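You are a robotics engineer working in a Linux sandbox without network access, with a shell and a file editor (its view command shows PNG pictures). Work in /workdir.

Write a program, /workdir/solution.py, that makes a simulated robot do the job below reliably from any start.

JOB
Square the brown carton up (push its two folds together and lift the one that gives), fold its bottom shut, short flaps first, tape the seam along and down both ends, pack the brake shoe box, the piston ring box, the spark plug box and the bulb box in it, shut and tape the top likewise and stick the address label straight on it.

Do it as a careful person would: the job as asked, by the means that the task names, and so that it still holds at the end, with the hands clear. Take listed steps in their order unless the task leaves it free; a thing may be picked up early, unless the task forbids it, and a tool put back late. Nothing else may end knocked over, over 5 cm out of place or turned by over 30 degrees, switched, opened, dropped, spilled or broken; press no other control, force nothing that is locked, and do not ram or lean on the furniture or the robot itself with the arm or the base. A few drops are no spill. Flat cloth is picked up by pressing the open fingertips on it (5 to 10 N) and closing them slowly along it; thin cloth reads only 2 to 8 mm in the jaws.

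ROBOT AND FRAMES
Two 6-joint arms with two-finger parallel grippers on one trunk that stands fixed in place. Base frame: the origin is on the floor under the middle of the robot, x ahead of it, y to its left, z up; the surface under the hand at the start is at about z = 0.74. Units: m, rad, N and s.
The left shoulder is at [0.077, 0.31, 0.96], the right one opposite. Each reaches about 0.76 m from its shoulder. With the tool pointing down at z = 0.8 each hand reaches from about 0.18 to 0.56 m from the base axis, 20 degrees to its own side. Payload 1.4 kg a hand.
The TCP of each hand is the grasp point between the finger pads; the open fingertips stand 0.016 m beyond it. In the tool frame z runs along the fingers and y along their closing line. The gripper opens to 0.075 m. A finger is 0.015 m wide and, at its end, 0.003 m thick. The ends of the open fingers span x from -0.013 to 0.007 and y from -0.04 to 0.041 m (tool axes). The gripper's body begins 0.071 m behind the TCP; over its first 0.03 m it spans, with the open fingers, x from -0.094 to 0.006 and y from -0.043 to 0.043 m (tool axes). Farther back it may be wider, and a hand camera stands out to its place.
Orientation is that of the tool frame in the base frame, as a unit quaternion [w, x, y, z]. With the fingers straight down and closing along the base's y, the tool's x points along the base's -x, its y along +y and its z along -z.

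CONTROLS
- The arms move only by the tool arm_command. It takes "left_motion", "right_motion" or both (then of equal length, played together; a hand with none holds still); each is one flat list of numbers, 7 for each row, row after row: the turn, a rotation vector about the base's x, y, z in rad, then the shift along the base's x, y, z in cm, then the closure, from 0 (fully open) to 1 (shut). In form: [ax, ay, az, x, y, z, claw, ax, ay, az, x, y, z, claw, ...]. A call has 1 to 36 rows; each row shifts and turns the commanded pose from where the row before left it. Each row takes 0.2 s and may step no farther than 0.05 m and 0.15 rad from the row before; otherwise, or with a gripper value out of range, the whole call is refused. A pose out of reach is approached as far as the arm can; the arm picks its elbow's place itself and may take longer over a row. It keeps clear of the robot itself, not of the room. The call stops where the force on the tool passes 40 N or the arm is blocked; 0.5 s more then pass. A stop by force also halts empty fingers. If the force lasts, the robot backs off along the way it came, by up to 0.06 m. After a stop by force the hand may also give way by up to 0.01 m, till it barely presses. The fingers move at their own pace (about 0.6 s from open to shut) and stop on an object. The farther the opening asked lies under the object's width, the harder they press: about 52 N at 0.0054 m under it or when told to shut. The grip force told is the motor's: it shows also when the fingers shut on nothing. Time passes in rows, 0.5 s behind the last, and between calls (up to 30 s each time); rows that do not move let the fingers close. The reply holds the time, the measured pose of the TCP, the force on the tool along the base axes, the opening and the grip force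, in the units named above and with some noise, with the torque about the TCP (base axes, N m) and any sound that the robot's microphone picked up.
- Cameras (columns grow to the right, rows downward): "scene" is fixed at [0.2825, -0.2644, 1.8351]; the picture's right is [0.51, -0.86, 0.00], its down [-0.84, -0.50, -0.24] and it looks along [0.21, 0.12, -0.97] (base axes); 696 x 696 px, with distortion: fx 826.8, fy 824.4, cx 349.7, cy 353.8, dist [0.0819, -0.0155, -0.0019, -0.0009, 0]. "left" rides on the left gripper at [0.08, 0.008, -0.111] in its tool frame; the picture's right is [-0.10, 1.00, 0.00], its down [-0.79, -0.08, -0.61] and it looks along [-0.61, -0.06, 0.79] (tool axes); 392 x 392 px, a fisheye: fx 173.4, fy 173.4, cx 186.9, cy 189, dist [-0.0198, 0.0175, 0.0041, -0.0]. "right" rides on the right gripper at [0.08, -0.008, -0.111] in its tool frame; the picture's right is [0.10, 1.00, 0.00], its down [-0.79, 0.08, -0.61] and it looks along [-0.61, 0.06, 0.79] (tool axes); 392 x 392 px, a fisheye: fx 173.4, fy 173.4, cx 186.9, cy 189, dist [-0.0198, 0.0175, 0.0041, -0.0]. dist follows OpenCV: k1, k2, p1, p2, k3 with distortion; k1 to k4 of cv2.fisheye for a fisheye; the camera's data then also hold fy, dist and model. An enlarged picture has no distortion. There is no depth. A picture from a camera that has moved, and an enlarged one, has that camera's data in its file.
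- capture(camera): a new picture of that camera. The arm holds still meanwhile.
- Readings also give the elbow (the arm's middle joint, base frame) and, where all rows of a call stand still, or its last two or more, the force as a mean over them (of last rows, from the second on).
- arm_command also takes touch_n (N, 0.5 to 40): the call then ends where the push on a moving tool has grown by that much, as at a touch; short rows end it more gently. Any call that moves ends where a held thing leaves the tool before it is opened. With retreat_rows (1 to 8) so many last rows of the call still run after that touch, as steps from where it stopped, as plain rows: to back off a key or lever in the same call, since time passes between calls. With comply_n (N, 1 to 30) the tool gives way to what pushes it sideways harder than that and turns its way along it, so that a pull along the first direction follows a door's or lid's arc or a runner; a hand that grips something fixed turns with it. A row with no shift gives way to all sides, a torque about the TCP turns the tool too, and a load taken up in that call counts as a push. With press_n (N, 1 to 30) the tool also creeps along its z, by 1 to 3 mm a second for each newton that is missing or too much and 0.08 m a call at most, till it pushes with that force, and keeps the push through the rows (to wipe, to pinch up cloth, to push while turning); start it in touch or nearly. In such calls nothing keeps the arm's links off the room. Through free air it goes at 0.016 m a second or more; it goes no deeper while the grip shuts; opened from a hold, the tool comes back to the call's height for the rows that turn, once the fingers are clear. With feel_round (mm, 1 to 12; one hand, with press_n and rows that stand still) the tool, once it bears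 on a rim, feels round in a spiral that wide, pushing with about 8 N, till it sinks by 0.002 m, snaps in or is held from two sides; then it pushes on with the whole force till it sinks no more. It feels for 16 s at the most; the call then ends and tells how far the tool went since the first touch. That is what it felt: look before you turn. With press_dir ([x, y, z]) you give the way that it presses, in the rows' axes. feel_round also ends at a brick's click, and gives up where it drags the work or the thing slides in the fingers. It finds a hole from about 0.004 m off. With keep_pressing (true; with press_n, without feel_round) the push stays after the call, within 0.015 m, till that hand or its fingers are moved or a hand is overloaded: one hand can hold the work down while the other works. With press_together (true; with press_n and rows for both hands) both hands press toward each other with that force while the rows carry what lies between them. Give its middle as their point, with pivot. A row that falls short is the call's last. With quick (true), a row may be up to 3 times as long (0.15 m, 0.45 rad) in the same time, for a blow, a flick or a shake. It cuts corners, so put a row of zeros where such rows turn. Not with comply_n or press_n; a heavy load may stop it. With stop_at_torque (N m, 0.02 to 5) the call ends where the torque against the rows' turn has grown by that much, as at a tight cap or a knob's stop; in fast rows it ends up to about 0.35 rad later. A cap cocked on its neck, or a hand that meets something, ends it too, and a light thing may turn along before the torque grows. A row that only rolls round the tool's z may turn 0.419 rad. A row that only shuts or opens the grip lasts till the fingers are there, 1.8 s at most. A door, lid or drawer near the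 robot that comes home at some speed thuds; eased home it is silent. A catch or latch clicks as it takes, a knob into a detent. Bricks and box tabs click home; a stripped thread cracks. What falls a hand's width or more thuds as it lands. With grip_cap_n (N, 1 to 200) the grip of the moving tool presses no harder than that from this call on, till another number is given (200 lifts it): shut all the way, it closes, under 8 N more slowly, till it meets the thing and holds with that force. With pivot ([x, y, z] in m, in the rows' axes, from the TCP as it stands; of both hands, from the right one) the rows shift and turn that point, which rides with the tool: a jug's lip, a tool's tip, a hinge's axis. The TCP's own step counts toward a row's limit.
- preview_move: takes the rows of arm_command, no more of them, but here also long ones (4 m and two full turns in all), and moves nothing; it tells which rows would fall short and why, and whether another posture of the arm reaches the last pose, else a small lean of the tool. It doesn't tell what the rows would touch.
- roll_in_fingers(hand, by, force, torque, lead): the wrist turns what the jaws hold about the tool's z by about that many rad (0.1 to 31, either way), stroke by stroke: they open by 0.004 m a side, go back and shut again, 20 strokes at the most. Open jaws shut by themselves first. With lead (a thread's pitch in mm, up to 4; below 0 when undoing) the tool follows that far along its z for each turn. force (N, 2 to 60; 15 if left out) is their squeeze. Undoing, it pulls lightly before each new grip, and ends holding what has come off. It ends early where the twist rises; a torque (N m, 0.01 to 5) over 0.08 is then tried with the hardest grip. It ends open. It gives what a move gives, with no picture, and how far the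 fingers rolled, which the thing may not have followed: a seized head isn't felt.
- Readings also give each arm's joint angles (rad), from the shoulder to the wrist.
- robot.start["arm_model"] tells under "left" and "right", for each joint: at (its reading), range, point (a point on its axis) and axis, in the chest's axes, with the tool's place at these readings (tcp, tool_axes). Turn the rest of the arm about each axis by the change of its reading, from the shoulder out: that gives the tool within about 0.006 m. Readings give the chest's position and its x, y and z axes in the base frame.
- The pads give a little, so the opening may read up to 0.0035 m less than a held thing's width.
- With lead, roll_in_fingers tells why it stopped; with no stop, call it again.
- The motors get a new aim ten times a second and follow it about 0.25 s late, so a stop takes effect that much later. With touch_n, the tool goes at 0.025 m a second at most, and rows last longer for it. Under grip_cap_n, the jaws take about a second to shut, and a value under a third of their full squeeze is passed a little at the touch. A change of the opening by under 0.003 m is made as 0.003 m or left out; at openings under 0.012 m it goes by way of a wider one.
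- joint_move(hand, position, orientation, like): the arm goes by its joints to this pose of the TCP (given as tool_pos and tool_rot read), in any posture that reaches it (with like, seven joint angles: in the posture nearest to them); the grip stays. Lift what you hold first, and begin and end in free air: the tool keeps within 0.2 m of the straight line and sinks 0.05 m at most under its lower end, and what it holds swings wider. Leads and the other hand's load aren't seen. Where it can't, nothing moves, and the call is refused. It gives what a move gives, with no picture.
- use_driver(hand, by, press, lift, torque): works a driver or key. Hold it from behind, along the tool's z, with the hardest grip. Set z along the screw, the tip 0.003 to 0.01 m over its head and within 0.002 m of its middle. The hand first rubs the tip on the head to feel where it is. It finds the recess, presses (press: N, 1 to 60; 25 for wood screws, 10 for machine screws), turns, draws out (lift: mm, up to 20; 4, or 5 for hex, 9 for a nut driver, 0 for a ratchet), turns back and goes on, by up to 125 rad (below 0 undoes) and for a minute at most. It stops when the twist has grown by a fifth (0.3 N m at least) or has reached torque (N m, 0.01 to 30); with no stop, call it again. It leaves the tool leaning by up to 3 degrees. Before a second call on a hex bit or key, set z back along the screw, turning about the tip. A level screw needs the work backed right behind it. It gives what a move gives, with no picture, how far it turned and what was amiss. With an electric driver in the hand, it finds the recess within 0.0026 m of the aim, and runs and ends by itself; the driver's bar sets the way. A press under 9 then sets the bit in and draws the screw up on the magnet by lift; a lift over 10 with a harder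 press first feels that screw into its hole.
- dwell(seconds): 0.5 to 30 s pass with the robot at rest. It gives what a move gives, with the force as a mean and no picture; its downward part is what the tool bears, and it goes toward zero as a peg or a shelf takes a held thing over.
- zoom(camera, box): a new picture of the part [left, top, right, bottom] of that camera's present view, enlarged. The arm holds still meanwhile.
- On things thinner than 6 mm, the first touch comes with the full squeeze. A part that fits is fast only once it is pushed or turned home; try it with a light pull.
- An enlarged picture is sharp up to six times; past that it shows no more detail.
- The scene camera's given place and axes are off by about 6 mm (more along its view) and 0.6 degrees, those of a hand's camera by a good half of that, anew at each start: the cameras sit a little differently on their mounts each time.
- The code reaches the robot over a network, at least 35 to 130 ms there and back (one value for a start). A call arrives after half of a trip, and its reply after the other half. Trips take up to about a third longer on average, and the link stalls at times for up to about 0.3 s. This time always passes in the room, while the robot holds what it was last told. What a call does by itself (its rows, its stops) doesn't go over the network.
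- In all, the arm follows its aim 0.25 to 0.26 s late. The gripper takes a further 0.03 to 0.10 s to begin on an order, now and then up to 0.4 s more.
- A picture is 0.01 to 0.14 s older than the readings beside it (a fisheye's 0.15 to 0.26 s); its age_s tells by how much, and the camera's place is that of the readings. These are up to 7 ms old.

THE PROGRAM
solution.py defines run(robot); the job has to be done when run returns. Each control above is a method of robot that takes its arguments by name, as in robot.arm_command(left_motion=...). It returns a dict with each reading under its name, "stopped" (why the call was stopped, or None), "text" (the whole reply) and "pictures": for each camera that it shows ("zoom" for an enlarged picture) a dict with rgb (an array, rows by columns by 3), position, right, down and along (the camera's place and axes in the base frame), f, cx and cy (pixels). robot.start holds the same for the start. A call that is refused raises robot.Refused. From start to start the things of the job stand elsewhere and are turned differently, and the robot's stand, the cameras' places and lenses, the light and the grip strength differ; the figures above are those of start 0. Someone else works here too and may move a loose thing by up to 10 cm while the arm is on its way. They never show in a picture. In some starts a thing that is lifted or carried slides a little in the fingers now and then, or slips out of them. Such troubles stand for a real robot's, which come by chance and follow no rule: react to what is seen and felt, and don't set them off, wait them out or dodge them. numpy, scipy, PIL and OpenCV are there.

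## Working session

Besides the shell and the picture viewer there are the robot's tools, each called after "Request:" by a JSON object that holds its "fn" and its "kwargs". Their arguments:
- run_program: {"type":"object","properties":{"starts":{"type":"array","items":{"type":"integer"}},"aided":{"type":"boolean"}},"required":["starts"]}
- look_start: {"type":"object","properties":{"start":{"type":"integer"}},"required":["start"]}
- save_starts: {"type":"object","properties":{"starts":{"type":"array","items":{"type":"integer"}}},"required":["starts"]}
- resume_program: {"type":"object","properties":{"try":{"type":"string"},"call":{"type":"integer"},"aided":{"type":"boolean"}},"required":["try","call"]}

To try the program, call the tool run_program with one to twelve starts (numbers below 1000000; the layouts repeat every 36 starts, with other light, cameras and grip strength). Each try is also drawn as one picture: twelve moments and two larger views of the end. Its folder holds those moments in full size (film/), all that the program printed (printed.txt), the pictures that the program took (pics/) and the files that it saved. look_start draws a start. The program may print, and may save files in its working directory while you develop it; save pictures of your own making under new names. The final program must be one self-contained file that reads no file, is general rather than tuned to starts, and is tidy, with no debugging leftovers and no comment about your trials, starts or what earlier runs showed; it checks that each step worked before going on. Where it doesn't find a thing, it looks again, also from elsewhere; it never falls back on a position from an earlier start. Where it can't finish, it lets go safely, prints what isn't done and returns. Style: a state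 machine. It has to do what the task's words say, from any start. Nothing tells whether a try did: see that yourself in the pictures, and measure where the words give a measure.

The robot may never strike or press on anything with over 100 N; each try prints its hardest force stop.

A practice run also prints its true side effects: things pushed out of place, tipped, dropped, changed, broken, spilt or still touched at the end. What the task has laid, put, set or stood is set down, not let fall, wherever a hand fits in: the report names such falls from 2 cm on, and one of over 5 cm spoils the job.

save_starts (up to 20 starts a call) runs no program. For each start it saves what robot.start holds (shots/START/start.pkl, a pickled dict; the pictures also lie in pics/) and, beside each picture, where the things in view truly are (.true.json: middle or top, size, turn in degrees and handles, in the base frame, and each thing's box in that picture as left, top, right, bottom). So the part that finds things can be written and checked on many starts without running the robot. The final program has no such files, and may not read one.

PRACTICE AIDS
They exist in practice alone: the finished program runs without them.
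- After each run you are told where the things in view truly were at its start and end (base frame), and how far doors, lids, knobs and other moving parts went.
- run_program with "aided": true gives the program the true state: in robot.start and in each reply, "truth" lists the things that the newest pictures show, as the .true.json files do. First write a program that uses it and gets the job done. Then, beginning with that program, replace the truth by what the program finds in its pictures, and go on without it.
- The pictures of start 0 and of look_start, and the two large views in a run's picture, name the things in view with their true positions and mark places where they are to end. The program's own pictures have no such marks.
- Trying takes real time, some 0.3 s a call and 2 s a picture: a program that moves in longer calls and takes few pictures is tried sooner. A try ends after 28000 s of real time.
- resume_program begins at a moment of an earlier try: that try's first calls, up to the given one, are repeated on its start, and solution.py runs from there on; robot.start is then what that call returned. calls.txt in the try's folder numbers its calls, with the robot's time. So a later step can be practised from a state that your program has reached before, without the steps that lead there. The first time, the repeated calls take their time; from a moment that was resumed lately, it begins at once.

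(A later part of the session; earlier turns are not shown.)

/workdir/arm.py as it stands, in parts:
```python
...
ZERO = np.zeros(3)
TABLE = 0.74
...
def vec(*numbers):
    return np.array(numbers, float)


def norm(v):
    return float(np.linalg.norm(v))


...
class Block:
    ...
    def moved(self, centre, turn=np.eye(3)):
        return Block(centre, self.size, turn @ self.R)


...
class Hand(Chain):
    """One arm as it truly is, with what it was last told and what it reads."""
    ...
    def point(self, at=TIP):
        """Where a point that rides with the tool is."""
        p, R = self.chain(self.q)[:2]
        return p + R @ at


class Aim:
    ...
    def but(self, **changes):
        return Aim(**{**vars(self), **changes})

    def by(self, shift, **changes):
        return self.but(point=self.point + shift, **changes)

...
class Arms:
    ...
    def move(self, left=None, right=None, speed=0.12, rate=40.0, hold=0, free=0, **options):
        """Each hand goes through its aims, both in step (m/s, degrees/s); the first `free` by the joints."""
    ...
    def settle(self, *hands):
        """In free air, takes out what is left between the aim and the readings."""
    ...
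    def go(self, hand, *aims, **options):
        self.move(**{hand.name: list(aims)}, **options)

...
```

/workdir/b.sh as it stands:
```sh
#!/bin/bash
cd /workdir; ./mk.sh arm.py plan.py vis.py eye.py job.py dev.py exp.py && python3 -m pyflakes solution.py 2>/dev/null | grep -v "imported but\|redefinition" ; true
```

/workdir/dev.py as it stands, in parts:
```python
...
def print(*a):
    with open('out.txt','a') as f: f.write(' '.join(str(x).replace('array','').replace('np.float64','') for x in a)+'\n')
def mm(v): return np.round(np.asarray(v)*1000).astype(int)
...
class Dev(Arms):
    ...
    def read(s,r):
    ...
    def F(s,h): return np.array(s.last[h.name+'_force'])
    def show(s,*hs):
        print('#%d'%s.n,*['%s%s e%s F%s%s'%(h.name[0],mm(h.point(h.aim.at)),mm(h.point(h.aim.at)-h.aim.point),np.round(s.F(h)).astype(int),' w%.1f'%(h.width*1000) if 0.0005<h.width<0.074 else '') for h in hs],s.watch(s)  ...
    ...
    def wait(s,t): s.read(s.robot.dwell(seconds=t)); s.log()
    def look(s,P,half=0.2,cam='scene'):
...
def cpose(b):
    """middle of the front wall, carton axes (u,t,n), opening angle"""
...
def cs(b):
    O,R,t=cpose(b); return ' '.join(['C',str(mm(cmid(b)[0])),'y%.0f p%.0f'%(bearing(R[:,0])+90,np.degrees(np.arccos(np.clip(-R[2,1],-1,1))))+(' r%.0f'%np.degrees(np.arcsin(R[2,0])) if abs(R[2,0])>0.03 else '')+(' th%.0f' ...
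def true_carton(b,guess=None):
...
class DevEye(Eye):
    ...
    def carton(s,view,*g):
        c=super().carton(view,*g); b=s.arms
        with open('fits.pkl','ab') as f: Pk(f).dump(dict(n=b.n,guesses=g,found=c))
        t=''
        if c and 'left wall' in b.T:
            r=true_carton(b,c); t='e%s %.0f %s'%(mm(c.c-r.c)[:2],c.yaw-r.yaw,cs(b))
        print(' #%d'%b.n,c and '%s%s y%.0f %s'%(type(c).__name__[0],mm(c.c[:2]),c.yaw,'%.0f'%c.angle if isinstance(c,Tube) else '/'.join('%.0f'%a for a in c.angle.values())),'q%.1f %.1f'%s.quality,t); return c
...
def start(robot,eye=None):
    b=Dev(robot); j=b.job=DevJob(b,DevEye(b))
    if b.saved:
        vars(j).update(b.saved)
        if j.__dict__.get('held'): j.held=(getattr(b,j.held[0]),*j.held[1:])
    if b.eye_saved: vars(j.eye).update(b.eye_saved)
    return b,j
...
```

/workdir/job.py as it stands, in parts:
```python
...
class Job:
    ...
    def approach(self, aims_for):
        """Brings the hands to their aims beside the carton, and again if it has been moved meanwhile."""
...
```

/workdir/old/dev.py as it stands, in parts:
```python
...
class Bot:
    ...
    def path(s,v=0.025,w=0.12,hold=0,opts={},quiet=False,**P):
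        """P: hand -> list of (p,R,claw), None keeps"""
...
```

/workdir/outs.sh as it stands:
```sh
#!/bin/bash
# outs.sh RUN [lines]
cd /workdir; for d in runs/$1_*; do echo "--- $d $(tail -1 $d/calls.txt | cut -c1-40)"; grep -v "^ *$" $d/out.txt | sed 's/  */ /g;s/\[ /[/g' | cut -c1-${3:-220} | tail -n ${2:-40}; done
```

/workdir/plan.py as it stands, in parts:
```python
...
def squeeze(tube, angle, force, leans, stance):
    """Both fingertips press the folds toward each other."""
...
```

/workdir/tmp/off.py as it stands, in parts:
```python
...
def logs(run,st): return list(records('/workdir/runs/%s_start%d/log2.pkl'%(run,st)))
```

```bash
cd /workdir && cat > exp.py <<'E'
def trial(b,j,leans,up,down=8,stance=(0,6,11)):
    arms=b
    tube=true_carton(b); t0=tube.angle; tube=tube.moved(tube.c+0.004*tube.a,tube.yaw)
    def sq(angle,force):
        l,r=squeeze(tube,angle,force,leans,stance)
        return l.but(push=-0.85*force*tube.a-(2+force/down)*Z), r.by(up*Z)
    left,right=sq(2,0)
    arms.move(left.by(0.02*Z+0.008*tube.a,push=ZERO),right.by(0.02*Z-0.025*tube.a))
    arms.settle(*j.hands)
    arms.move(left,right.by(-0.02*tube.a),speed=0.03,hold=1)
    arms.settle(j.right)
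    arms.go(j.right,right.but(push=4*tube.a),speed=0.025)
    out=[]
    for angle,f in ((3,7),(5,10),(6,12),(6,14),(6,16),(6,18),(6,20),(6,22),(6,25),(10,25)):
        O,R,t=cpose(b); z='z%.1f,%.1f'%((j.left.point()[2]-TABLE)*1e3,(j.right.point()-O-0.00175*Z)@R[:,2]*1e3*np.sign(R[2,2])-6)
        arms.move(*sq(angle,f),speed=0.04,hold=2)
        t=cpose(b)[2]
        if t>4 or -b.F(j.right)[1]<0.3*f: break
    print('trial',leans,up,down,'t0',t0,'%d/%d:F%.0f/%.0f %s th%d'%(angle,f,b.F(j.left)[1],-b.F(j.right)[1],z,t))
    arms.move(*sq(angle,5),speed=0.06); arms.move(*sq(2,4),speed=0.04); arms.move(*sq(2,0),speed=0.04)
    arms.move(left.by(0.03*Z+0.008*tube.a,push=ZERO),right.by(0.03*Z-0.025*tube.a),speed=0.05)
    j.left.trim=0*j.left.trim; j.right.trim=0*j.right.trim
    if cpose(b)[2]>2:
        arms.go(j.right,right.by(0.06*Z),right.by(0.06*Z+0.2*tube.a),right.by(0.2*tube.a,push=-5*Z),speed=0.08); arms.wait(3); arms.go(j.right,right.by(0.04*Z+0.2*tube.a),right.by(0.04*Z-0.025*tube.a))
def run(robot):
    b,j=start(robot); j.carton.angle=2; b.watch=cs
    tube=j.look()
    j.approach(lambda tube: [aim.by(0.02*hand.side*tube.a+0.06*Z) for hand,aim in zip(j.hands,squeeze(tube,2,0,(30,-10),(0,6,11)))])
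    for a in (((22,-10),0),((8,-10),0),((15,-10),0,4),((15,-3),0),((15,3),-0.002),((15,8),0.0005),((15,8),0.002),((15,12),0.0035)):
        trial(b,j,*a)
E
./b.sh
```

```text
(no output)
```

Request:
{"fn": "resume_program", "kwargs": {"try": "083_start8", "call": 130, "aided": true}}

```text
start 8: the program ran to its end; ended at 423 s after 142 calls; force stops 0; side effects: none; picture: runs/090_start8/film.png
truly, at the start (base frame, m): brown carton middle [0.323, -0.132, 0.742], turned -86.0 degrees; brake shoe box middle [0.281, 0.149, 0.758], turned 123.0 degrees; brown carton inside top [0.278, -0.135, 0.828], turned -86.0 degrees; piston ring box middle [0.446, 0.167, 0.75], turned -174.0 degrees; spark plug box middle [0.58, 0.018, 0.752], turned -55.0 degrees; bulb box middle [0.41, 0.064, 0.759], turned 72.0 degrees; address label middle [0.603, 0.218, 0.815], turned -107.0 degrees; brown carton left wall middle [0.32, -0.097, 0.749], turned to 2.0 degrees (shut 90.0, open 0.0); brown carton left bottom flap middle [0.23, -0.103, 0.749], turned to 0.0 degrees (shut 90.0, open 0.0); brown carton front bottom flap middle [0.229, -0.139, 0.742], turned to 0.0 degrees (shut 90.0, open 0.0); brown carton left top flap middle [0.41, -0.09, 0.749], turned to 0.0 degrees (shut 90.0, open 0.0); brown carton front top flap middle [0.416, -0.125, 0.742], turned to 0.0 degrees (shut 90.0, open 0.0); brown carton back wall middle [0.335, -0.301, 0.752], turned to 178.0 degrees (shut 90.0, open 0.0); brown carton back bottom flap middle [0.241, -0.308, 0.752], turned to 0.0 degrees (shut 90.0, open 0.0); brown carton back top flap middle [0.428, -0.294, 0.752], turned to 0.0 degrees (shut 90.0, open 0.0)
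truly, at the end (base frame, m): brown carton middle [0.336, -0.111, 0.742], turned -92.0 degrees; brake shoe box middle [0.382, 0.38, 0.758], turned -165.0 degrees; brown carton inside top [0.291, -0.11, 0.828], turned -92.0 degrees; piston ring box middle [0.446, 0.167, 0.75], turned -174.0 degrees; spark plug box middle [0.328, 0.157, 0.752], turned -25.0 degrees; bulb box middle [0.407, 0.279, 0.759], turned -2.0 degrees; address label middle [0.603, 0.218, 0.815], turned -107.0 degrees; brown carton right wall middle [0.329, -0.316, 0.745], turned to 2.0 degrees (shut 90.0, open 0.0); brown carton left wall middle [0.337, -0.076, 0.749], turned to 2.0 degrees (shut 90.0, open 0.0); brown carton back wall middle [0.33, -0.281, 0.752], turned to 178.0 degrees (shut 90.0, open 0.0); brown carton right bottom flap middle [0.239, -0.313, 0.745], turned to -0.0 degrees (shut 90.0, open 0.0); brown carton left bottom flap middle [0.247, -0.073, 0.749], turned to 0.0 degrees (shut 90.0, open 0.0); brown carton left top flap middle [0.427, -0.079, 0.749], turned to 0.0 degrees (shut 90.0, open 0.0); brown carton back bottom flap middle [0.237, -0.278, 0.752], turned to 0.0 degrees (shut 90.0, open 0.0); brown carton back top flap middle [0.424, -0.284, 0.752], turned to 0.0 degrees (shut 90.0, open 0.0); brown carton front bottom flap middle [0.242, -0.108, 0.742], turned to 0.0 degrees (shut 90.0, open 0.0)
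truly, parts that move: brown carton left wall turns from 90 (shut) to 0 (open) degrees: 2 at the start, 2 to 7.3 on the way, 2 at the end; brown carton left bottom flap turns from 90 (shut) to 0 (open) degrees: 0 at the start, 0 to 0 on the way, 0 at the end; brown carton front bottom flap turns from 90 (shut) to 0 (open) degrees: 0 at the start, 0 to 0 on the way, 0 at the end; brown carton left top flap turns from 90 (shut) to 0 (open) degrees: 0 at the start, 0 to 0 on the way, 0 at the end; brown carton front top flap turns from 90 (shut) to 0 (open) degrees: 0 at the start, 0 to 0.2 on the way, 0.1 at the end; brown carton back wall turns from 90 (shut) to 0 (open) degrees: 178 at the start, 172.7 to 178 on the way, 178 at the end; brown carton back bottom flap turns from 90 (shut) to 0 (open) degrees: 0 at the start, 0 to 0 on the way, 0 at the end; brown carton back top flap turns from 90 (shut) to 0 (open) degrees: 0 at the start, 0 to 0 on the way, 0 at the end
```

```bash
cd /workdir && ./outs.sh 090 10 300
```

```text
--- runs/090_start8 272 423.0 s arm_command
 #133 T[322 -133] y4 2 q0.7 1.0 e[-1 -1] 0 C [329 -217 747] y4 p90 th2 
 #136 T[322 -133] y4 2 q0.6 1.0 e[-1 -1] 0 C [329 -216 747] y4 p90 th2 
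trial (22, -10) 0 8 t0 0 10/25:F24/21 z2.7,-8.8 th2
trial (8, -10) 0 8 t0 0 10/25:F22/21 z1.2,-7.9 th2
trial (15, -10) 0 4 t0 0 6/20:F20/16 z1.8,-6.9 th4
trial (15, -3) 0 8 t0 0 6/20:F21/18 z1.8,-6.8 th6
trial (15, 3) -0.002 8 t0 0 6/20:F21/17 z1.5,-8.1 th7
trial (15, 8) 0.0005 8 t0 0 6/18:F21/16 z1.3,-0.6 th6
trial (15, 8) 0.002 8 t0 0 5/10:F2/0 z7.0,3.1 th2
trial (15, 12) 0.0035 8 t0 0 3/7:F3/1 z-0.2,-1.4 th2
```

```bash
cd /workdir && python3 - <<'E'
s=open('exp.py').read()
s=s.replace("(6,25),(10,25))","(6,25),(10,25),(15,25),(22,25))")
s=s.replace("(((22,-10),0),((8,-10),0),((15,-10),0,4),((15,-3),0),((15,3),-0.002),((15,8),0.0005),((15,8),0.002),((15,12),0.0035))","[((l,0),-0.001,6) for l in (8,12,15,18,22,28,38)]+[((15,0),-0.001,6,(0,f,11)) for f in (0,20)]")
open('exp.py','w').write(s)
E
./b.sh
```

```text
(no output)
```

Request:
{"fn": "resume_program", "kwargs": {"try": "083_start20", "call": 96, "aided": true}}

```text
start 20: the program ran to its end; ended at 407 s after 150 calls; force stops 0; side effects: none; picture: runs/091_start20/film.png
truly, at the start (base frame, m): brown carton middle [0.45, -0.165, 0.742], turned -90.0 degrees; brake shoe box middle [0.313, 0.063, 0.758], turned -77.0 degrees; brown carton inside top [0.405, -0.165, 0.828], turned -90.0 degrees; piston ring box middle [0.407, 0.212, 0.75], turned 168.0 degrees; spark plug box middle [0.509, 0.239, 0.752], turned 155.0 degrees; bulb box middle [0.638, -0.043, 0.759], turned 2.0 degrees; address label middle [0.635, 0.15, 0.815], turned -90.0 degrees; brown carton front bottom flap middle [0.356, -0.165, 0.742], turned to 0.0 degrees (shut 90.0, open 0.0); brown carton left bottom flap middle [0.36, -0.13, 0.749], turned to 0.0 degrees (shut 90.0, open 0.0); brown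 carton left wall middle [0.45, -0.13, 0.749], turned to 2.0 degrees (shut 90.0, open 0.0); brown carton back bottom flap middle [0.356, -0.335, 0.752], turned to 0.0 degrees (shut 90.0, open 0.0); brown carton back wall middle [0.45, -0.335, 0.752], turned to 178.0 degrees (shut 90.0, open 0.0); brown carton left top flap middle [0.54, -0.13, 0.749], turned to 0.0 degrees (shut 90.0, open 0.0); brown carton front top flap middle [0.544, -0.165, 0.742], turned to 0.0 degrees (shut 90.0, open 0.0); brown carton back top flap middle [0.544, -0.335, 0.752], turned to 0.0 degrees (shut 90.0, open 0.0); label feeder middle [0.661, 0.15, 0.777], turned -90.0 degrees
truly, at the end (base frame, m): brown carton middle [0.48, -0.06, 0.742], turned -96.0 degrees; brake shoe box middle [0.421, 0.332, 0.758], turned 5.0 degrees; brown carton inside top [0.436, -0.056, 0.828], turned -96.0 degrees; piston ring box middle [0.407, 0.212, 0.75], turned 168.0 degrees; spark plug box middle [0.509, 0.239, 0.752], turned 155.0 degrees; bulb box middle [0.323, 0.153, 0.759], turned -47.0 degrees; address label middle [0.635, 0.15, 0.815], turned -90.0 degrees; brown carton left wall middle [0.484, -0.025, 0.749], turned to 2.0 degrees (shut 90.0, open 0.0); brown carton right wall middle [0.458, -0.264, 0.745], turned to 2.0 degrees (shut 90.0, open 0.0); brown carton left bottom flap middle [0.394, -0.016, 0.749], turned to 0.0 degrees (shut 90.0, open 0.0); brown carton left top flap middle [0.573, -0.035, 0.749], turned to 0.0 degrees (shut 90.0, open 0.0); brown carton right bottom flap middle [0.369, -0.255, 0.745], turned to -0.0 degrees (shut 90.0, open 0.0); brown carton back wall middle [0.462, -0.229, 0.752], turned to 178.0 degrees (shut 90.0, open 0.0); brown carton front bottom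 flap middle [0.387, -0.05, 0.742], turned to 0.0 degrees (shut 90.0, open 0.0); brown carton front top flap middle [0.573, -0.07, 0.742], turned to 0.1 degrees (shut 90.0, open 0.0); brown carton back bottom flap middle [0.369, -0.219, 0.752], turned to 0.0 degrees (shut 90.0, open 0.0)
truly, parts that move: brown carton front bottom flap turns from 90 (shut) to 0 (open) degrees: 0 at the start, 0 to 0 on the way, 0 at the end; brown carton left bottom flap turns from 90 (shut) to 0 (open) degrees: 0 at the start, 0 to 0 on the way, 0 at the end; brown carton left wall turns from 90 (shut) to 0 (open) degrees: 2 at the start, 2 to 15.8 on the way, 2 at the end; brown carton back bottom flap turns from 90 (shut) to 0 (open) degrees: 0 at the start, 0 to 0 on the way, 0 at the end; brown carton back wall turns from 90 (shut) to 0 (open) degrees: 178 at the start, 164.3 to 178 on the way, 178 at the end; brown carton left top flap turns from 90 (shut) to 0 (open) degrees: 0 at the start, 0 to 0 on the way, 0 at the end; brown carton front top flap turns from 90 (shut) to 0 (open) degrees: 0 at the start, 0 to 0.1 on the way, 0.1 at the end; brown carton back top flap turns from 90 (shut) to 0 (open) degrees: 0 at the start, 0 to 0 on the way, 0 at the end
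```

```bash
cd /workdir && ./outs.sh 091 10 300
```

```text
--- runs/091_start20 246 406.7 s arm_command
 #101 T[453 -165] y-0 2 q0.8 1.0 e[3 0] -0 C [450 -250 747] y0 p90 th2 
trial (8, 0) -0.001 6 t0 0 22/25:F22/20 z1.7,-8.9 th2
trial (12, 0) -0.001 6 t0 0 6/22:F22/19 z2.3,-7.3 th5
trial (15, 0) -0.001 6 t0 0 15/25:F24/19 z2.3,-8.4 th15
trial (18, 0) -0.001 6 t0 0 5/10:F14/10 z1.3,-8.2 th4
trial (22, 0) -0.001 6 t0 0 5/10:F12/9 z1.4,-9.0 th4
trial (28, 0) -0.001 6 t0 0 6/12:F14/11 z1.4,-1.6 th6
trial (38, 0) -0.001 6 t0 0 6/12:F14/12 z1.6,-1.7 th4
trial (15, 0) -0.001 6 t0 0 6/14:F14/13 z0.3,0.2 th4
trial (15, 0) -0.001 6 t0 0 5/10:F13/10 z2.8,-7.6 th4
```

```bash
cd /workdir && python3 - <<'E'
s=open('exp.py').read()
s=s.replace("[((l,0),-0.001,6) for l in (8,12,15,18,22,28,38)]+[((15,0),-0.001,6,(0,f,11)) for f in (0,20)]","[((18,8),u,6,(0,6,0)) for u in (-0.001,)]")
s=s.replace("    out=[]\n","    out=[]; print('touch',mm(j.right.point()-right.point),mm(j.right.point()))\n").replace("        t=cpose(b)[2]\n","        t=cpose(b)[2]; print(angle,f,z,t,cs(b))\n")
open('exp.py','w').write(s)
E
./b.sh
```

```text
(no output)
```

Request:
{"fn": "resume_program", "kwargs": {"try": "083_start20", "call": 96, "aided": true}}

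```text
start 20: the program ran to its end; ended at 246 s after 27 calls; force stops 0; side effects: none; picture: runs/092_start20/film.png
truly, at the start (base frame, m): brown carton middle [0.45, -0.165, 0.742], turned -90.0 degrees; brake shoe box middle [0.313, 0.063, 0.758], turned -77.0 degrees; brown carton inside top [0.405, -0.165, 0.828], turned -90.0 degrees; piston ring box middle [0.407, 0.212, 0.75], turned 168.0 degrees; spark plug box middle [0.509, 0.239, 0.752], turned 155.0 degrees; bulb box middle [0.638, -0.043, 0.759], turned 2.0 degrees; address label middle [0.635, 0.15, 0.815], turned -90.0 degrees; brown carton front bottom flap middle [0.356, -0.165, 0.742], turned to 0.0 degrees (shut 90.0, open 0.0); brown carton left bottom flap middle [0.36, -0.13, 0.749], turned to 0.0 degrees (shut 90.0, open 0.0); brown carton left wall middle [0.45, -0.13, 0.749], turned to 2.0 degrees (shut 90.0, open 0.0); brown carton back bottom flap middle [0.356, -0.335, 0.752], turned to 0.0 degrees (shut 90.0, open 0.0); brown carton back wall middle [0.45, -0.335, 0.752], turned to 178.0 degrees (shut 90.0, open 0.0); brown carton left top flap middle [0.54, -0.13, 0.749], turned to 0.0 degrees (shut 90.0, open 0.0); brown carton front top flap middle [0.544, -0.165, 0.742], turned to 0.0 degrees (shut 90.0, open 0.0); brown carton back top flap middle [0.544, -0.335, 0.752], turned to 0.0 degrees (shut 90.0, open 0.0); label feeder middle [0.661, 0.15, 0.777], turned -90.0 degrees
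truly, at the end (base frame, m): brown carton middle [0.452, -0.147, 0.742], turned -90.0 degrees; brake shoe box middle [0.421, 0.332, 0.758], turned 5.0 degrees; brown carton inside top [0.407, -0.147, 0.828], turned -90.0 degrees; piston ring box middle [0.407, 0.212, 0.75], turned 168.0 degrees; spark plug box middle [0.509, 0.239, 0.752], turned 155.0 degrees; bulb box middle [0.323, 0.153, 0.759], turned -47.0 degrees; address label middle [0.635, 0.15, 0.815], turned -90.0 degrees; brown carton left wall middle [0.451, -0.112, 0.749], turned to 2.0 degrees (shut 90.0, open 0.0); brown carton left bottom flap middle [0.362, -0.112, 0.749], turned to 0.0 degrees (shut 90.0, open 0.0); brown carton right wall middle [0.452, -0.352, 0.745], turned to 2.0 degrees (shut 90.0, open 0.0); red tape gun middle [0.484, -0.596, 0.769], turned 10.0 degrees; brown carton left top flap middle [0.541, -0.112, 0.749], turned to 0.0 degrees (shut 90.0, open 0.0); brown carton right bottom flap middle [0.362, -0.352, 0.745], turned to -0.0 degrees (shut 90.0, open 0.0); brown carton front bottom flap middle [0.358, -0.147, 0.742], turned to 0.0 degrees (shut 90.0, open 0.0); brown carton back wall middle [0.452, -0.317, 0.752], turned to 178.0 degrees (shut 90.0, open 0.0); brown carton front top flap middle [0.545, -0.147, 0.742], turned to 0.0 degrees (shut 90.0, open 0.0)
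truly, parts that move: brown carton front bottom flap turns from 90 (shut) to 0 (open) degrees: 0 at the start, 0 to 0 on the way, 0 at the end; brown carton left bottom flap turns from 90 (shut) to 0 (open) degrees: 0 at the start, 0 to 0 on the way, 0 at the end; brown carton left wall turns from 90 (shut) to 0 (open) degrees: 2 at the start, 2 to 2 on the way, 2 at the end; brown carton back bottom flap turns from 90 (shut) to 0 (open) degrees: 0 at the start, 0 to 0 on the way, 0 at the end; brown carton back wall turns from 90 (shut) to 0 (open) degrees: 178 at the start, 178 to 178 on the way, 178 at the end; brown carton left top flap turns from 90 (shut) to 0 (open) degrees: 0 at the start, 0 to 0 on the way, 0 at the end; brown carton front top flap turns from 90 (shut) to 0 (open) degrees: 0 at the start, 0 to 0 on the way, 0 at the end; brown carton back top flap turns from 90 (shut) to 0 (open) degrees: 0 at the start, 0 to 0 on the way, 0 at the end
```

```bash
cd /workdir && ./outs.sh 092 12 300
```

```text
--- runs/092_start20 123 246.3 s arm_command
5 10 z0.9,-10.7 2.0 C [450 -231 750] y-0 p90 th2 
6 12 z1.2,-10.8 2.0 C [450 -231 752] y-0 p90 th2 
6 14 z1.4,-10.0 2.0 C [450 -231 752] y-0 p90 th2 
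6 16 z1.6,-10.3 2.0 C [450 -231 752] y-0 p90 th2 
6 18 z1.5,-10.2 2.0 C [450 -231 753] y-0 p90 th2 
6 20 z1.7,-10.5 2.0 C [450 -231 753] y-0 p90 th2 
6 22 z2.1,-10.3 2.0 C [450 -231 753] y-0 p90 th2 
6 25 z2.0,-10.2 2.0 C [450 -231 753] y-0 p90 r2 th2 
10 25 z2.2,-10.5 2.0 C [450 -231 758] y-0 p90 r3 th2 
15 25 z2.2,-11.1 2.0 C [450 -230 765] y-0 p90 r5 th2 
22 25 z2.2,-10.4 2.0 C [451 -229 775] y-0 p90 r8 th2 
trial (18, 8) -0.001 6 t0 0 22/25:F24/20 z2.2,-10.4 th2
```

```bash
cd /workdir && cat > exp.py <<'E'
def trial(b,j,leans,want,down=6,stance=(0,6,0)):
    arms=b
    tube=true_carton(b); tube=tube.moved(tube.c+0.004*tube.a,tube.yaw)
    up=0
    def sq(angle,force):
        l,r=squeeze(tube,angle,force,leans,stance)
        return l.but(push=-0.85*force*tube.a-(2+force/down)*Z), r.by(up*Z)
    left,right=sq(2,0)
    arms.move(left.by(0.02*Z+0.008*tube.a,push=ZERO),right.by(0.02*Z-0.025*tube.a))
    arms.settle(*j.hands)
    arms.move(left,right.by(-0.02*tube.a-0.006*Z,push=-2*Z),speed=0.03,hold=1)
    floor=j.right.point()[2]
    arms.go(j.right,right.by(-0.02*tube.a),speed=0.03)
    arms.go(j.right,right.but(push=3*tube.a),speed=0.025)
    fold=j.right.point(); print('floor',mm(floor),mm(fold),mm(right.point))
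    goal=right.but(point=vec(*fold[:2],floor+want))
    for _ in range(6):
        arms.go(j.right,goal.by(-0.008*tube.a),speed=0.03)
        arms.go(j.right,goal.by(-0.004*tube.a),speed=0.02)
        for _ in range(3):
            if abs(j.right.point()[2]-goal.point[2])>0.0007: arms.settle(j.right)
        h0=j.right.point()[2]-floor
        arms.go(j.right,goal.but(push=3*tube.a),speed=0.02)
        h=j.right.point()[2]-floor; print('h %.1f -> %.1f'%(h0*1e3,h*1e3),mm(j.right.point()-fold))
        if abs(h-want)<0.0012: break
        goal=goal.by(0.7*(want-h)*Z)
    up=goal.point[2]-right.point[2]
    for angle,f in ((3,7),(4,10),(5,12),(5,14),(5,16),(5,18),(5,20),(5,22),(5,25),(10,25)):
        O,R,t=cpose(b); z='z%.1f,%.1f'%((j.left.point()[2]-TABLE)*1e3,(j.right.point()-O-0.00175*Z)@R[:,2]*1e3*np.sign(R[2,2])-6)
        arms.move(*sq(angle,f),speed=0.04,hold=2)
        t=cpose(b)[2]
        if t>3 or -b.F(j.right)[1]<0.3*f: break
    print('trial',leans,want,'%d/%d:F%.0f/%.0f %s th%d'%(angle,f,b.F(j.left)[1],-b.F(j.right)[1],z,t))
    arms.move(*sq(angle,5),speed=0.06); arms.move(*sq(2,4),speed=0.04); arms.move(*sq(2,0),speed=0.04)
    arms.move(left.by(0.03*Z+0.008*tube.a,push=ZERO),right.by(0.03*Z-0.025*tube.a),speed=0.05)
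    j.left.trim=0*j.left.trim; j.right.trim=0*j.right.trim
def run(robot):
    b,j=start(robot); j.carton.angle=2; b.watch=cs
    tube=j.look()
    j.approach(lambda tube: [aim.by(0.02*hand.side*tube.a+0.06*Z) for hand,aim in zip(j.hands,squeeze(tube,2,0,(30,-10),(0,6,11)))])
    for a in (((18,8),0.008),((18,8),0.010),((18,8),0.006)):
        trial(b,j,*a)
E
./b.sh
```

```text
(no output)
```

Request:
{"fn": "resume_program", "kwargs": {"try": "083_start20", "call": 96, "aided": true}}

```text
start 20: the program ran to its end; ended at 284 s after 63 calls; force stops 0; side effects: none; picture: runs/093_start20/film.png
truly, at the start (base frame, m): brown carton middle [0.45, -0.165, 0.742], turned -90.0 degrees; brake shoe box middle [0.313, 0.063, 0.758], turned -77.0 degrees; brown carton inside top [0.405, -0.165, 0.828], turned -90.0 degrees; piston ring box middle [0.407, 0.212, 0.75], turned 168.0 degrees; spark plug box middle [0.509, 0.239, 0.752], turned 155.0 degrees; bulb box middle [0.638, -0.043, 0.759], turned 2.0 degrees; address label middle [0.635, 0.15, 0.815], turned -90.0 degrees; brown carton front bottom flap middle [0.356, -0.165, 0.742], turned to 0.0 degrees (shut 90.0, open 0.0); brown carton left bottom flap middle [0.36, -0.13, 0.749], turned to 0.0 degrees (shut 90.0, open 0.0); brown carton left wall middle [0.45, -0.13, 0.749], turned to 2.0 degrees (shut 90.0, open 0.0); brown carton back bottom flap middle [0.356, -0.335, 0.752], turned to 0.0 degrees (shut 90.0, open 0.0); brown carton back wall middle [0.45, -0.335, 0.752], turned to 178.0 degrees (shut 90.0, open 0.0); brown carton left top flap middle [0.54, -0.13, 0.749], turned to 0.0 degrees (shut 90.0, open 0.0); brown carton front top flap middle [0.544, -0.165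, 0.742], turned to 0.0 degrees (shut 90.0, open 0.0); brown carton back top flap middle [0.544, -0.335, 0.752], turned to 0.0 degrees (shut 90.0, open 0.0); label feeder middle [0.661, 0.15, 0.777], turned -90.0 degrees
truly, at the end (base frame, m): brown carton middle [0.46, -0.13, 0.742], turned -87.0 degrees; brake shoe box middle [0.421, 0.332, 0.758], turned 5.0 degrees; brown carton inside top [0.415, -0.132, 0.829], turned -87.0 degrees; piston ring box middle [0.407, 0.212, 0.75], turned 168.0 degrees; spark plug box middle [0.509, 0.239, 0.752], turned 155.0 degrees; address label middle [0.635, 0.15, 0.815], turned -90.0 degrees; brown carton left wall middle [0.458, -0.095, 0.749], turned to 2.0 degrees (shut 90.0, open 0.0); brown carton left bottom flap middle [0.368, -0.1, 0.749], turned to 0.0 degrees (shut 90.0, open 0.0); brown carton right wall middle [0.47, -0.335, 0.745], turned to 2.0 degrees (shut 90.0, open 0.0); brown carton left top flap middle [0.548, -0.09, 0.749], turned to 0.0 degrees (shut 90.0, open 0.0); red tape gun middle [0.484, -0.596, 0.769], turned 10.0 degrees; brown carton right bottom flap middle [0.381, -0.339, 0.745], turned to -0.0 degrees (shut 90.0, open 0.0); brown carton front bottom flap middle [0.366, -0.135, 0.742], turned to -0.0 degrees (shut 90.0, open 0.0); brown carton back wall middle [0.469, -0.3, 0.752], turned to 178.0 degrees (shut 90.0, open 0.0); brown carton front top flap middle [0.554, -0.125, 0.742], turned to -0.0 degrees (shut 90.0, open 0.0); brown carton back bottom flap middle [0.375, -0.304, 0.752], turned to 0.1 degrees (shut 90.0, open 0.0)
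truly, parts that move: brown carton front bottom flap turns from 90 (shut) to 0 (open) degrees: 0 at the start, 0 to 0 on the way, -0 at the end; brown carton left bottom flap turns from 90 (shut) to 0 (open) degrees: 0 at the start, 0 to 0 on the way, 0 at the end; brown carton left wall turns from 90 (shut) to 0 (open) degrees: 2 at the start, 2 to 2 on the way, 2 at the end; brown carton back bottom flap turns from 90 (shut) to 0 (open) degrees: 0 at the start, 0 to 0.1 on the way, 0.1 at the end; brown carton back wall turns from 90 (shut) to 0 (open) degrees: 178 at the start, 178 to 178 on the way, 178 at the end; brown carton left top flap turns from 90 (shut) to 0 (open) degrees: 0 at the start, 0 to 0 on the way, 0 at the end; brown carton front top flap turns from 90 (shut) to 0 (open) degrees: 0 at the start, 0 to 0 on the way, -0 at the end; brown carton back top flap turns from 90 (shut) to 0 (open) degrees: 0 at the start, 0 to 0.1 on the way, 0.1 at the end
```

```bash
cd /workdir && ./outs.sh 093 22 300
```

```text
--- runs/093_start20 159 283.7 s arm_command
resumed 091_start20 98 square dt 0.00 d 0.000
 #99 T[453 -165] y-0 2 q0.8 1.0 e[3 0] -0 C [450 -250 747] y-0 p90 th2 
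 #102 T[453 -165] y-0 2 q0.7 1.0 e[3 1] -0 C [450 -250 747] y-0 p90 th2 
floor 738 [446 -444 739] [450 -455 746]
h 7.7 -> 7.5 [1 1 6]
trial (18, 8) 0.008 3/7:F12/2 z0.7,-5.1 th2
floor 738 [452 -434 739] [459 -441 746]
h 8.8 -> 7.7 [-2 1 7]
h 11.1 -> 9.7 [-3 1 9]
trial (18, 8) 0.01 3/7:F9/2 z4.3,-2.8 th2
floor 738 [462 -423 739] [466 -432 746]
h 5.4 -> 5.8 [1 0 5]
trial (18, 8) 0.006 3/7:F11/2 z0.8,-6.7 th2
```

```bash
cd /workdir && sed -i 's/<0.3\*f: break/<0.3*f-3: break/; s/    up=goal.point\[2\]-right.point\[2\]/    up=goal.point[2]-right.point[2]; tube=tube.moved(tube.c+(goal.point-right.point),tube.yaw)/' exp.py && ./b.sh
```

```text
(no output)
```

Request:
{"fn": "resume_program", "kwargs": {"try": "083_start20", "call": 96, "aided": true}}

```text
start 20: the program ran to its end; ended at 336 s after 104 calls; force stops 0; side effects: none; picture: runs/094_start20/film.png
truly, at the start (base frame, m): brown carton middle [0.45, -0.165, 0.742], turned -90.0 degrees; brake shoe box middle [0.313, 0.063, 0.758], turned -77.0 degrees; brown carton inside top [0.405, -0.165, 0.828], turned -90.0 degrees; piston ring box middle [0.407, 0.212, 0.75], turned 168.0 degrees; spark plug box middle [0.509, 0.239, 0.752], turned 155.0 degrees; bulb box middle [0.638, -0.043, 0.759], turned 2.0 degrees; address label middle [0.635, 0.15, 0.815], turned -90.0 degrees; brown carton front bottom flap middle [0.356, -0.165, 0.742], turned to 0.0 degrees (shut 90.0, open 0.0); brown carton left bottom flap middle [0.36, -0.13, 0.749], turned to 0.0 degrees (shut 90.0, open 0.0); brown carton left wall middle [0.45, -0.13, 0.749], turned to 2.0 degrees (shut 90.0, open 0.0); brown carton back bottom flap middle [0.356, -0.335, 0.752], turned to 0.0 degrees (shut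 90.0, open 0.0); brown carton back wall middle [0.45, -0.335, 0.752], turned to 178.0 degrees (shut 90.0, open 0.0); brown carton left top flap middle [0.54, -0.13, 0.749], turned to 0.0 degrees (shut 90.0, open 0.0); brown carton front top flap middle [0.544, -0.165, 0.742], turned to 0.0 degrees (shut 90.0, open 0.0); brown carton back top flap middle [0.544, -0.335, 0.752], turned to 0.0 degrees (shut 90.0, open 0.0); label feeder middle [0.661, 0.15, 0.777], turned -90.0 degrees
truly, at the end (base frame, m): brown carton middle [0.451, -0.152, 0.742], turned -88.0 degrees; brake shoe box middle [0.421, 0.332, 0.758], turned 5.0 degrees; brown carton inside top [0.406, -0.154, 0.828], turned -88.0 degrees; piston ring box middle [0.407, 0.212, 0.75], turned 168.0 degrees; spark plug box middle [0.509, 0.239, 0.752], turned 155.0 degrees; bulb box middle [0.323, 0.153, 0.759], turned -47.0 degrees; address label middle [0.635, 0.15, 0.815], turned -90.0 degrees; brown carton left wall middle [0.45, -0.117, 0.749], turned to 2.0 degrees (shut 90.0, open 0.0); red tape gun middle [0.484, -0.596, 0.769], turned 10.0 degrees; brown carton left bottom flap middle [0.36, -0.12, 0.749], turned to 0.0 degrees (shut 90.0, open 0.0); brown carton right wall middle [0.458, -0.357, 0.745], turned to 2.0 degrees (shut 90.0, open 0.0); brown carton left top flap middle [0.54, -0.114, 0.749], turned to 0.0 degrees (shut 90.0, open 0.0); brown carton front bottom flap middle [0.357, -0.155, 0.742], turned to 0.2 degrees (shut 90.0, open 0.0); brown carton right bottom flap middle [0.369, -0.36, 0.745], turned to -0.0 degrees (shut 90.0, open 0.0); brown carton back wall middle [0.457, -0.322, 0.752], turned to 178.0 degrees (shut 90.0, open 0.0); brown carton front top flap middle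 [0.545, -0.149, 0.742], turned to 0.0 degrees (shut 90.0, open 0.0)
truly, parts that move: brown carton front bottom flap turns from 90 (shut) to 0 (open) degrees: 0 at the start, 0 to 0.2 on the way, 0.2 at the end; brown carton left bottom flap turns from 90 (shut) to 0 (open) degrees: 0 at the start, 0 to 0 on the way, 0 at the end; brown carton left wall turns from 90 (shut) to 0 (open) degrees: 2 at the start, 2 to 8.5 on the way, 2 at the end; brown carton back bottom flap turns from 90 (shut) to 0 (open) degrees: 0 at the start, 0 to 0 on the way, 0 at the end; brown carton back wall turns from 90 (shut) to 0 (open) degrees: 178 at the start, 171.5 to 178 on the way, 178 at the end; brown carton left top flap turns from 90 (shut) to 0 (open) degrees: 0 at the start, 0 to 0 on the way, 0 at the end; brown carton front top flap turns from 90 (shut) to 0 (open) degrees: 0 at the start, 0 to 0 on the way, 0 at the end; brown carton back top flap turns from 90 (shut) to 0 (open) degrees: 0 at the start, 0 to 0 on the way, 0 at the end
```

```bash
cd /workdir && ./outs.sh 094 12 300
```

```text
--- runs/094_start20 200 335.9 s arm_command
h 10.1 -> 10.1 [1 1 9]
h 9.4 -> 8.1 [8 0 6]
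trial (18, 8) 0.008 10/25:F17/20 z3.6,0.2 th7
floor 743 [445 -432 746] [448 -439 746]
h 10.3 -> 9.6 [1 14 7]
trial (18, 8) 0.01 5/14:F-0/1 z10.7,19.5 th2
floor 738 [451 -446 739] [453 -459 746]
h 6.9 -> 7.6 [0 0 7]
h 4.7 -> 4.6 [2 0 4]
h 3.8 -> 3.9 [0 0 3]
h 7.5 -> 6.0 [2 1 5]
trial (18, 8) 0.006 5/16:F9/14 z2.8,-5.4 th6
```

```bash
cd /workdir && grep -rhi "blocked" runs/*/out.txt runs/*/printed.txt runs/*/calls.txt 2>/dev/null | cut -c1-260 | sort | uniq -c | sort -rn | head -5; grep -rl "press_n" old/ *.py tmp/*.py 2>/dev/null | head
```

```text
      1   STOP stopped in row 3 (right hand): the arm was blocked; the commanded pose is now the measured 
      1   STOP a move was cut short: stopped in row 4 (left hand): the arm was blocked (hand on the other arm); the commanded p
      1   STOP a move was cut short: stopped in row 3 (left hand): the arm was blocked (hand on something outside); the command
      1   STOP a move was cut short: stopped in row 27 (left hand): the arm was blocked (hand on something outside); the comman
      1   STOP a move was cut short: stopped in row 15 (left hand): the arm was blocked (hand on the other arm); the commanded 
```

```bash
cd /workdir && cat > exp.py <<'E'
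def run(robot):
    b,j=start(robot); j.carton.angle=2; b.watch=cs; arms=b
    tube=j.look(); leans=(20,-4); stance=(0,6,0)
    j.approach(lambda tube: [aim.by(0.02*hand.side*tube.a+0.06*Z) for hand,aim in zip(j.hands,squeeze(tube,2,0,leans,stance))])
    tube=tube.moved(tube.c+0.008*tube.a,tube.yaw)
    def sq(angle,force):
        l,r=squeeze(tube,angle,force,leans,stance)
        return l.but(push=-0.85*force*tube.a-(2+force/6)*Z), r
    left,right=sq(2,0)
    arms.move(left.by(0.02*Z),right.by(0.02*Z-0.025*tube.a))
    arms.settle(*j.hands)
    arms.move(left,right.by(-0.02*tube.a),speed=0.03,hold=1)
    arms.go(j.right,right.but(push=4*tube.a),speed=0.025)
    b.quiet=False
    for angle,f in ((3,7),(6,12),(6,17)):
        arms.move(*sq(angle,f),speed=0.04,hold=2)
    arms.go(j.left,sq(6,25)[0])
    for n in (24,28):
        r=b.read(robot.arm_command(right_motion=[0,0,0,0,0,0,1]*12,press_n=n,press_dir=list(tube.a),keep_pressing=True))
        print(r['text'][:420]); b.show(*j.hands)
E
./b.sh
```

```text
(no output)
```

Request:
{"fn": "resume_program", "kwargs": {"try": "083_start20", "call": 96, "aided": true}}

```text
start 20: the program ran to its end; ended at 232 s after 15 calls; force stops 0; side effects: spares carton is still touched; spares carton back is still touched; spares carton does not stay where it was left; picture: runs/095_start20/film.png
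truly, at the start (base frame, m): brown carton middle [0.45, -0.165, 0.742], turned -90.0 degrees; brake shoe box middle [0.313, 0.063, 0.758], turned -77.0 degrees; brown carton inside top [0.405, -0.165, 0.828], turned -90.0 degrees; piston ring box middle [0.407, 0.212, 0.75], turned 168.0 degrees; spark plug box middle [0.509, 0.239, 0.752], turned 155.0 degrees; bulb box middle [0.638, -0.043, 0.759], turned 2.0 degrees; address label middle [0.635, 0.15, 0.815], turned -90.0 degrees; brown carton front bottom flap middle [0.356, -0.165, 0.742], turned to 0.0 degrees (shut 90.0, open 0.0); brown carton left bottom flap middle [0.36, -0.13, 0.749], turned to 0.0 degrees (shut 90.0, open 0.0); brown carton left wall middle [0.45, -0.13, 0.749], turned to 2.0 degrees (shut 90.0, open 0.0); brown carton back bottom flap middle [0.356, -0.335, 0.752], turned to 0.0 degrees (shut 90.0, open 0.0); brown carton back wall middle [0.45, -0.335, 0.752], turned to 178.0 degrees (shut 90.0, open 0.0); brown carton left top flap middle [0.54, -0.13, 0.749], turned to 0.0 degrees (shut 90.0, open 0.0); brown carton front top flap middle [0.544, -0.165, 0.742], turned to 0.0 degrees (shut 90.0, open 0.0); brown carton back top flap middle [0.544, -0.335, 0.752], turned to 0.0 degrees (shut 90.0, open 0.0); label feeder middle [0.661, 0.15, 0.777], turned -90.0 degrees
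truly, at the end (base frame, m): brown carton middle [0.455, -0.149, 0.749], turned -88.0 degrees; brake shoe box middle [0.421, 0.332, 0.758], turned 5.0 degrees; brown carton inside top [0.409, -0.147, 0.835], turned -88.0 degrees; piston ring box middle [0.407, 0.212, 0.75], turned 168.0 degrees; spark plug box middle [0.509, 0.239, 0.752], turned 155.0 degrees; bulb box middle [0.323, 0.153, 0.759], turned -47.0 degrees; address label middle [0.635, 0.15, 0.815], turned -90.0 degrees; brown carton left wall middle [0.454, -0.114, 0.755], turned to 2.0 degrees (shut 90.0, open 0.0); brown carton back wall middle [0.462, -0.318, 0.767], turned to 178.0 degrees (shut 90.0, open 0.0); brown carton left bottom flap middle [0.364, -0.117, 0.753], turned to 0.0 degrees (shut 90.0, open 0.0); brown carton left top flap middle [0.544, -0.11, 0.756], turned to 0.0 degrees (shut 90.0, open 0.0); brown carton back bottom flap middle [0.368, -0.322, 0.766], turned to 0.0 degrees (shut 90.0, open 0.0); brown carton front bottom flap middle [0.362, -0.153, 0.748], turned to -0.0 degrees (shut 90.0, open 0.0); red tape gun middle [0.484, -0.596, 0.769], turned 10.0 degrees; brown carton back top flap middle [0.556, -0.314, 0.768], turned to 0.0 degrees (shut 90.0, open 0.0); brown carton front top flap middle [0.549, -0.145, 0.751], turned to -0.0 degrees (shut 90.0, open 0.0)
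truly, parts that move: brown carton front bottom flap turns from 90 (shut) to 0 (open) degrees: 0 at the start, 0 to 0 on the way, -0 at the end; brown carton left bottom flap turns from 90 (shut) to 0 (open) degrees: 0 at the start, 0 to 0 on the way, 0 at the end; brown carton left wall turns from 90 (shut) to 0 (open) degrees: 2 at the start, 2 to 2 on the way, 2 at the end; brown carton back bottom flap turns from 90 (shut) to 0 (open) degrees: 0 at the start, 0 to 0 on the way, 0 at the end; brown carton back wall turns from 90 (shut) to 0 (open) degrees: 178 at the start, 178 to 178 on the way, 178 at the end; brown carton left top flap turns from 90 (shut) to 0 (open) degrees: 0 at the start, 0 to 0 on the way, 0 at the end; brown carton front top flap turns from 90 (shut) to 0 (open) degrees: 0 at the start, 0 to 0 on the way, -0 at the end; brown carton back top flap turns from 90 (shut) to 0 (open) degrees: 0 at the start, 0 to 0 on the way, 0 at the end
```

```bash
cd /workdir && ./outs.sh 095 32 300 | grep -v "_tool\|moment\|gripper\|grasp\|joint\|elbow"
```

```text
--- runs/095_start20 111 232.3 s arm_command
 #99 T[453 -165] y-0 2 q0.8 1.0 e[3 0] -0 C [450 -250 747] y-0 p90 th2 
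 #102 T[453 -164] y-0 2 q0.8 1.0 e[3 1] -0 C [450 -250 747] y-0 p90 th2 
#108 l[451 -34 742] e[-2 -1 2] F[1 7 4] r[448 -445 743] e[-4 6 -6] F[2 -8 -3] C [450 -237 747] y-0 p90 th2 
#109 l[450 -36 743] e[-3 -2 3] F[2 10 5] r[447 -443 752] e[-4 8 -6] F[-1 -11 -2] C [449 -236 751] y-0 p90 th2 
#110 l[450 -37 743] e[-4 -3 3] F[2 15 6] r[447 -441 754] e[-4 10 -4] F[-2 -15 -2] C [450 -236 752] y-0 p90 th2 
#111 l[449 -39 743] e[-4 -5 3] F[3 20 9] C [450 -236 753] y-0 p90 th2 
clock: 229.3
left_force: [2.9, 21.2, 8.3]
left_mean force: [2.68, 20.87, 8.32]
#112 l[449 -39 743] e[-4 -5 3] F[3 21 8] r[458 -438 762] e[7 12 3] F[5 -23 -1] C [455 -235 756] y1 p91 r2 th2 
clock: 232.3
left_force: [2.5, 20.9, 8.3]
left_mean force: [2.47, 21.19, 8.41]
#113 l[449 -38 743] e[-4 -5 3] F[2 21 8] r[465 -436 766] e[14 14 7] F[6 -28 0] C [459 -234 758] y2 p91 r3 th2 
```

```bash
cd /workdir && cat > tmp/t4.py <<'E'
import sys; sys.path.insert(0,'/workdir/tmp')
from off import *
for run,st in (('083',20),('086',8),('087',8),('089',8),('090',8),('091',20),('092',20),('094',20),('095',20)):
    rows=[]
    for l in logs(run,st):
        if l['job']['state']!='square' or 'left wall' not in l['T']: continue
        class B: T=l['T']; seen=l['seen']; job=type('J',(),{'strokes':0})
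        O,R,t=cpose(B); u=R[:,0]; n=R[:,2]*np.sign(R[2,2]); f=np.cross(-u,n); o=[]
        for i,name in enumerate(('left','right')):
            h=Hand(name); h.offsets,h.base,h.stance=l['flaws'][i]; h.q=l['q'][i]; z=h.R[:,2]; y=h.R[:,1]
            o.append('%s lean %3.0f fw %3.0f yaw %3.0f'%(name[0],np.degrees(np.arctan2(z@u*h.side,-z@n)),np.degrees(np.arctan2(z@f,-z@n)),np.degrees(np.arctan((y@f)/(y@u)))))
            o.append('z%.1f'%(((h.point()-O-0.00175*Z)@n*1e3)-6*i))
        rows.append((l['n'],norm(l['h'][1][4].push),t,' '.join(o),np.round(l['F'][1][1]) if 'F' in l else 0))
    for a,b in zip(rows,rows[1:]):
        if a[2]<2.5 and a[1]>9 and (b[2]>=2.5 or b[1]<a[1]-4) : print(run,a[0],'OPEN' if b[2]>=2.5 else 'no  ',a[3],a[4],b[4])
    if run in('087','095'): print(run,rows[-1])
E
python3 tmp/t4.py
```

```text
083 105 OPEN l lean  26 fw   5 yaw   0 z0.2 r lean  -5 fw  10 yaw   1 z-12.8 0 0
086 145 no   l lean  28 fw   5 yaw   1 z-3.2 r lean  -5 fw  10 yaw   1 z-5.8 -17.0 -14.0
086 146 no   l lean  16 fw   2 yaw  -0 z-5.5 r lean   3 fw  12 yaw  -1 z-4.6 -14.0 -1.0
087 149 no   l lean  29 fw   6 yaw   1 z-1.9 r lean  -7 fw  10 yaw   2 z-8.0 -21.0 -8.0
087 (152, 0.0, 2.0, 'l lean  30 fw   6 yaw   1 z13.8 r lean -10 fw  11 yaw   1 z15.5', np.float64(1.0))
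089 146 OPEN l lean  13 fw   5 yaw   1 z-3.1 r lean  -6 fw  10 yaw   1 z-7.2 -16.0 -20.0
090 153 no   l lean  19 fw   6 yaw   2 z-2.5 r lean  -4 fw   9 yaw   3 z-8.1 -21.0 -6.0
090 174 no   l lean   5 fw   5 yaw   1 z-3.1 r lean  -4 fw   9 yaw   2 z-7.3 -21.0 -5.0
090 191 OPEN l lean  13 fw   6 yaw   1 z-2.7 r lean  -6 fw   9 yaw   2 z-6.9 -16.0 -16.0
090 209 OPEN l lean  14 fw   5 yaw  -0 z-1.9 r lean   1 fw   9 yaw   1 z-6.8 -16.0 -18.0
090 227 OPEN l lean  13 fw   5 yaw   0 z-2.5 r lean   7 fw   9 yaw   1 z-8.1 -15.0 -17.0
090 243 OPEN l lean  13 fw   5 yaw  -0 z-2.4 r lean  12 fw   9 yaw  -0 z-4.9 -12.0 -14.0
090 258 no   l lean  23 fw  10 yaw   0 z0.7 r lean  17 fw   6 yaw   2 z12.0 -0.0 0.0
091 120 no   l lean   0 fw   4 yaw   1 z-6.3 r lean  10 fw  10 yaw   1 z-8.8 -20.0 -6.0
091 138 OPEN l lean  10 fw   7 yaw   1 z-0.8 r lean   4 fw  10 yaw   2 z-7.3 -19.0 -19.0
091 160 OPEN l lean  13 fw   6 yaw   0 z-3.7 r lean   5 fw   9 yaw   2 z-8.4 -20.0 -19.0
092 121 no   l lean  10 fw   5 yaw   0 z-2.6 r lean  20 fw  -2 yaw  -0 z-10.4 -20.0 -6.0
094 132 OPEN l lean  20 fw   7 yaw  -1 z-1.9 r lean  10 fw   0 yaw   0 z-1.9 -18.0 -18.0
094 153 no   l lean  29 fw   6 yaw  -7 z10.2 r lean  23 fw  -5 yaw  -4 z23.0 -1.0 -0.0
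094 197 OPEN l lean  18 fw   6 yaw  -1 z-1.4 r lean  11 fw   0 yaw  -1 z-5.4 -14.0 -14.0
095 (111, 17.0, 2.0, 'l lean  20 fw   6 yaw  -1 z-3.2 r lean  -1 fw  -1 yaw   0 z-4.6', np.float64(-17.0))
```

```bash
cd /workdir && cat > exp.py <<'E'
def run(robot):
    b,j=start(robot); j.carton.angle=2; b.watch=cs; arms=b
    tube=j.look(); leans=(15,8); stance=(0,6,0)
    j.approach(lambda tube: [aim.by(0.02*hand.side*tube.a+0.06*Z) for hand,aim in zip(j.hands,squeeze(tube,2,0,leans,stance))])
    tube=tube.moved(tube.c+0.008*tube.a,tube.yaw)
    def sq(angle,force):
        l,r=squeeze(tube,angle,force,leans,stance)
        return l.but(push=-0.9*force*tube.a-(2+force/8)*Z), r.by(-0.002*Z)
    left,right=sq(2,0)
    arms.move(left.by(0.02*Z),right.by(0.02*Z-0.025*tube.a))
    arms.settle(*j.hands)
    arms.move(left,right.by(-0.02*tube.a),speed=0.03,hold=1)
    arms.go(j.right,right.but(push=4*tube.a),speed=0.025)
    for angle,f in ((3,7),(5,10),(6,12),(6,14),(6,16),(6,18),(6,20),(6,22),(6,25),(10,25)):
        arms.move(*sq(angle,f),speed=0.04,hold=2)
        if cpose(b)[2]>3: break
    arms.move(*sq(angle,4))
E
./b.sh; sed -i "s/^for run,st in .*/for run,st in [(a[:3],int(a[4:])) for a in sys.argv[1:]]:/; /087/d" tmp/t4.py
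```

```text
(no output)
```

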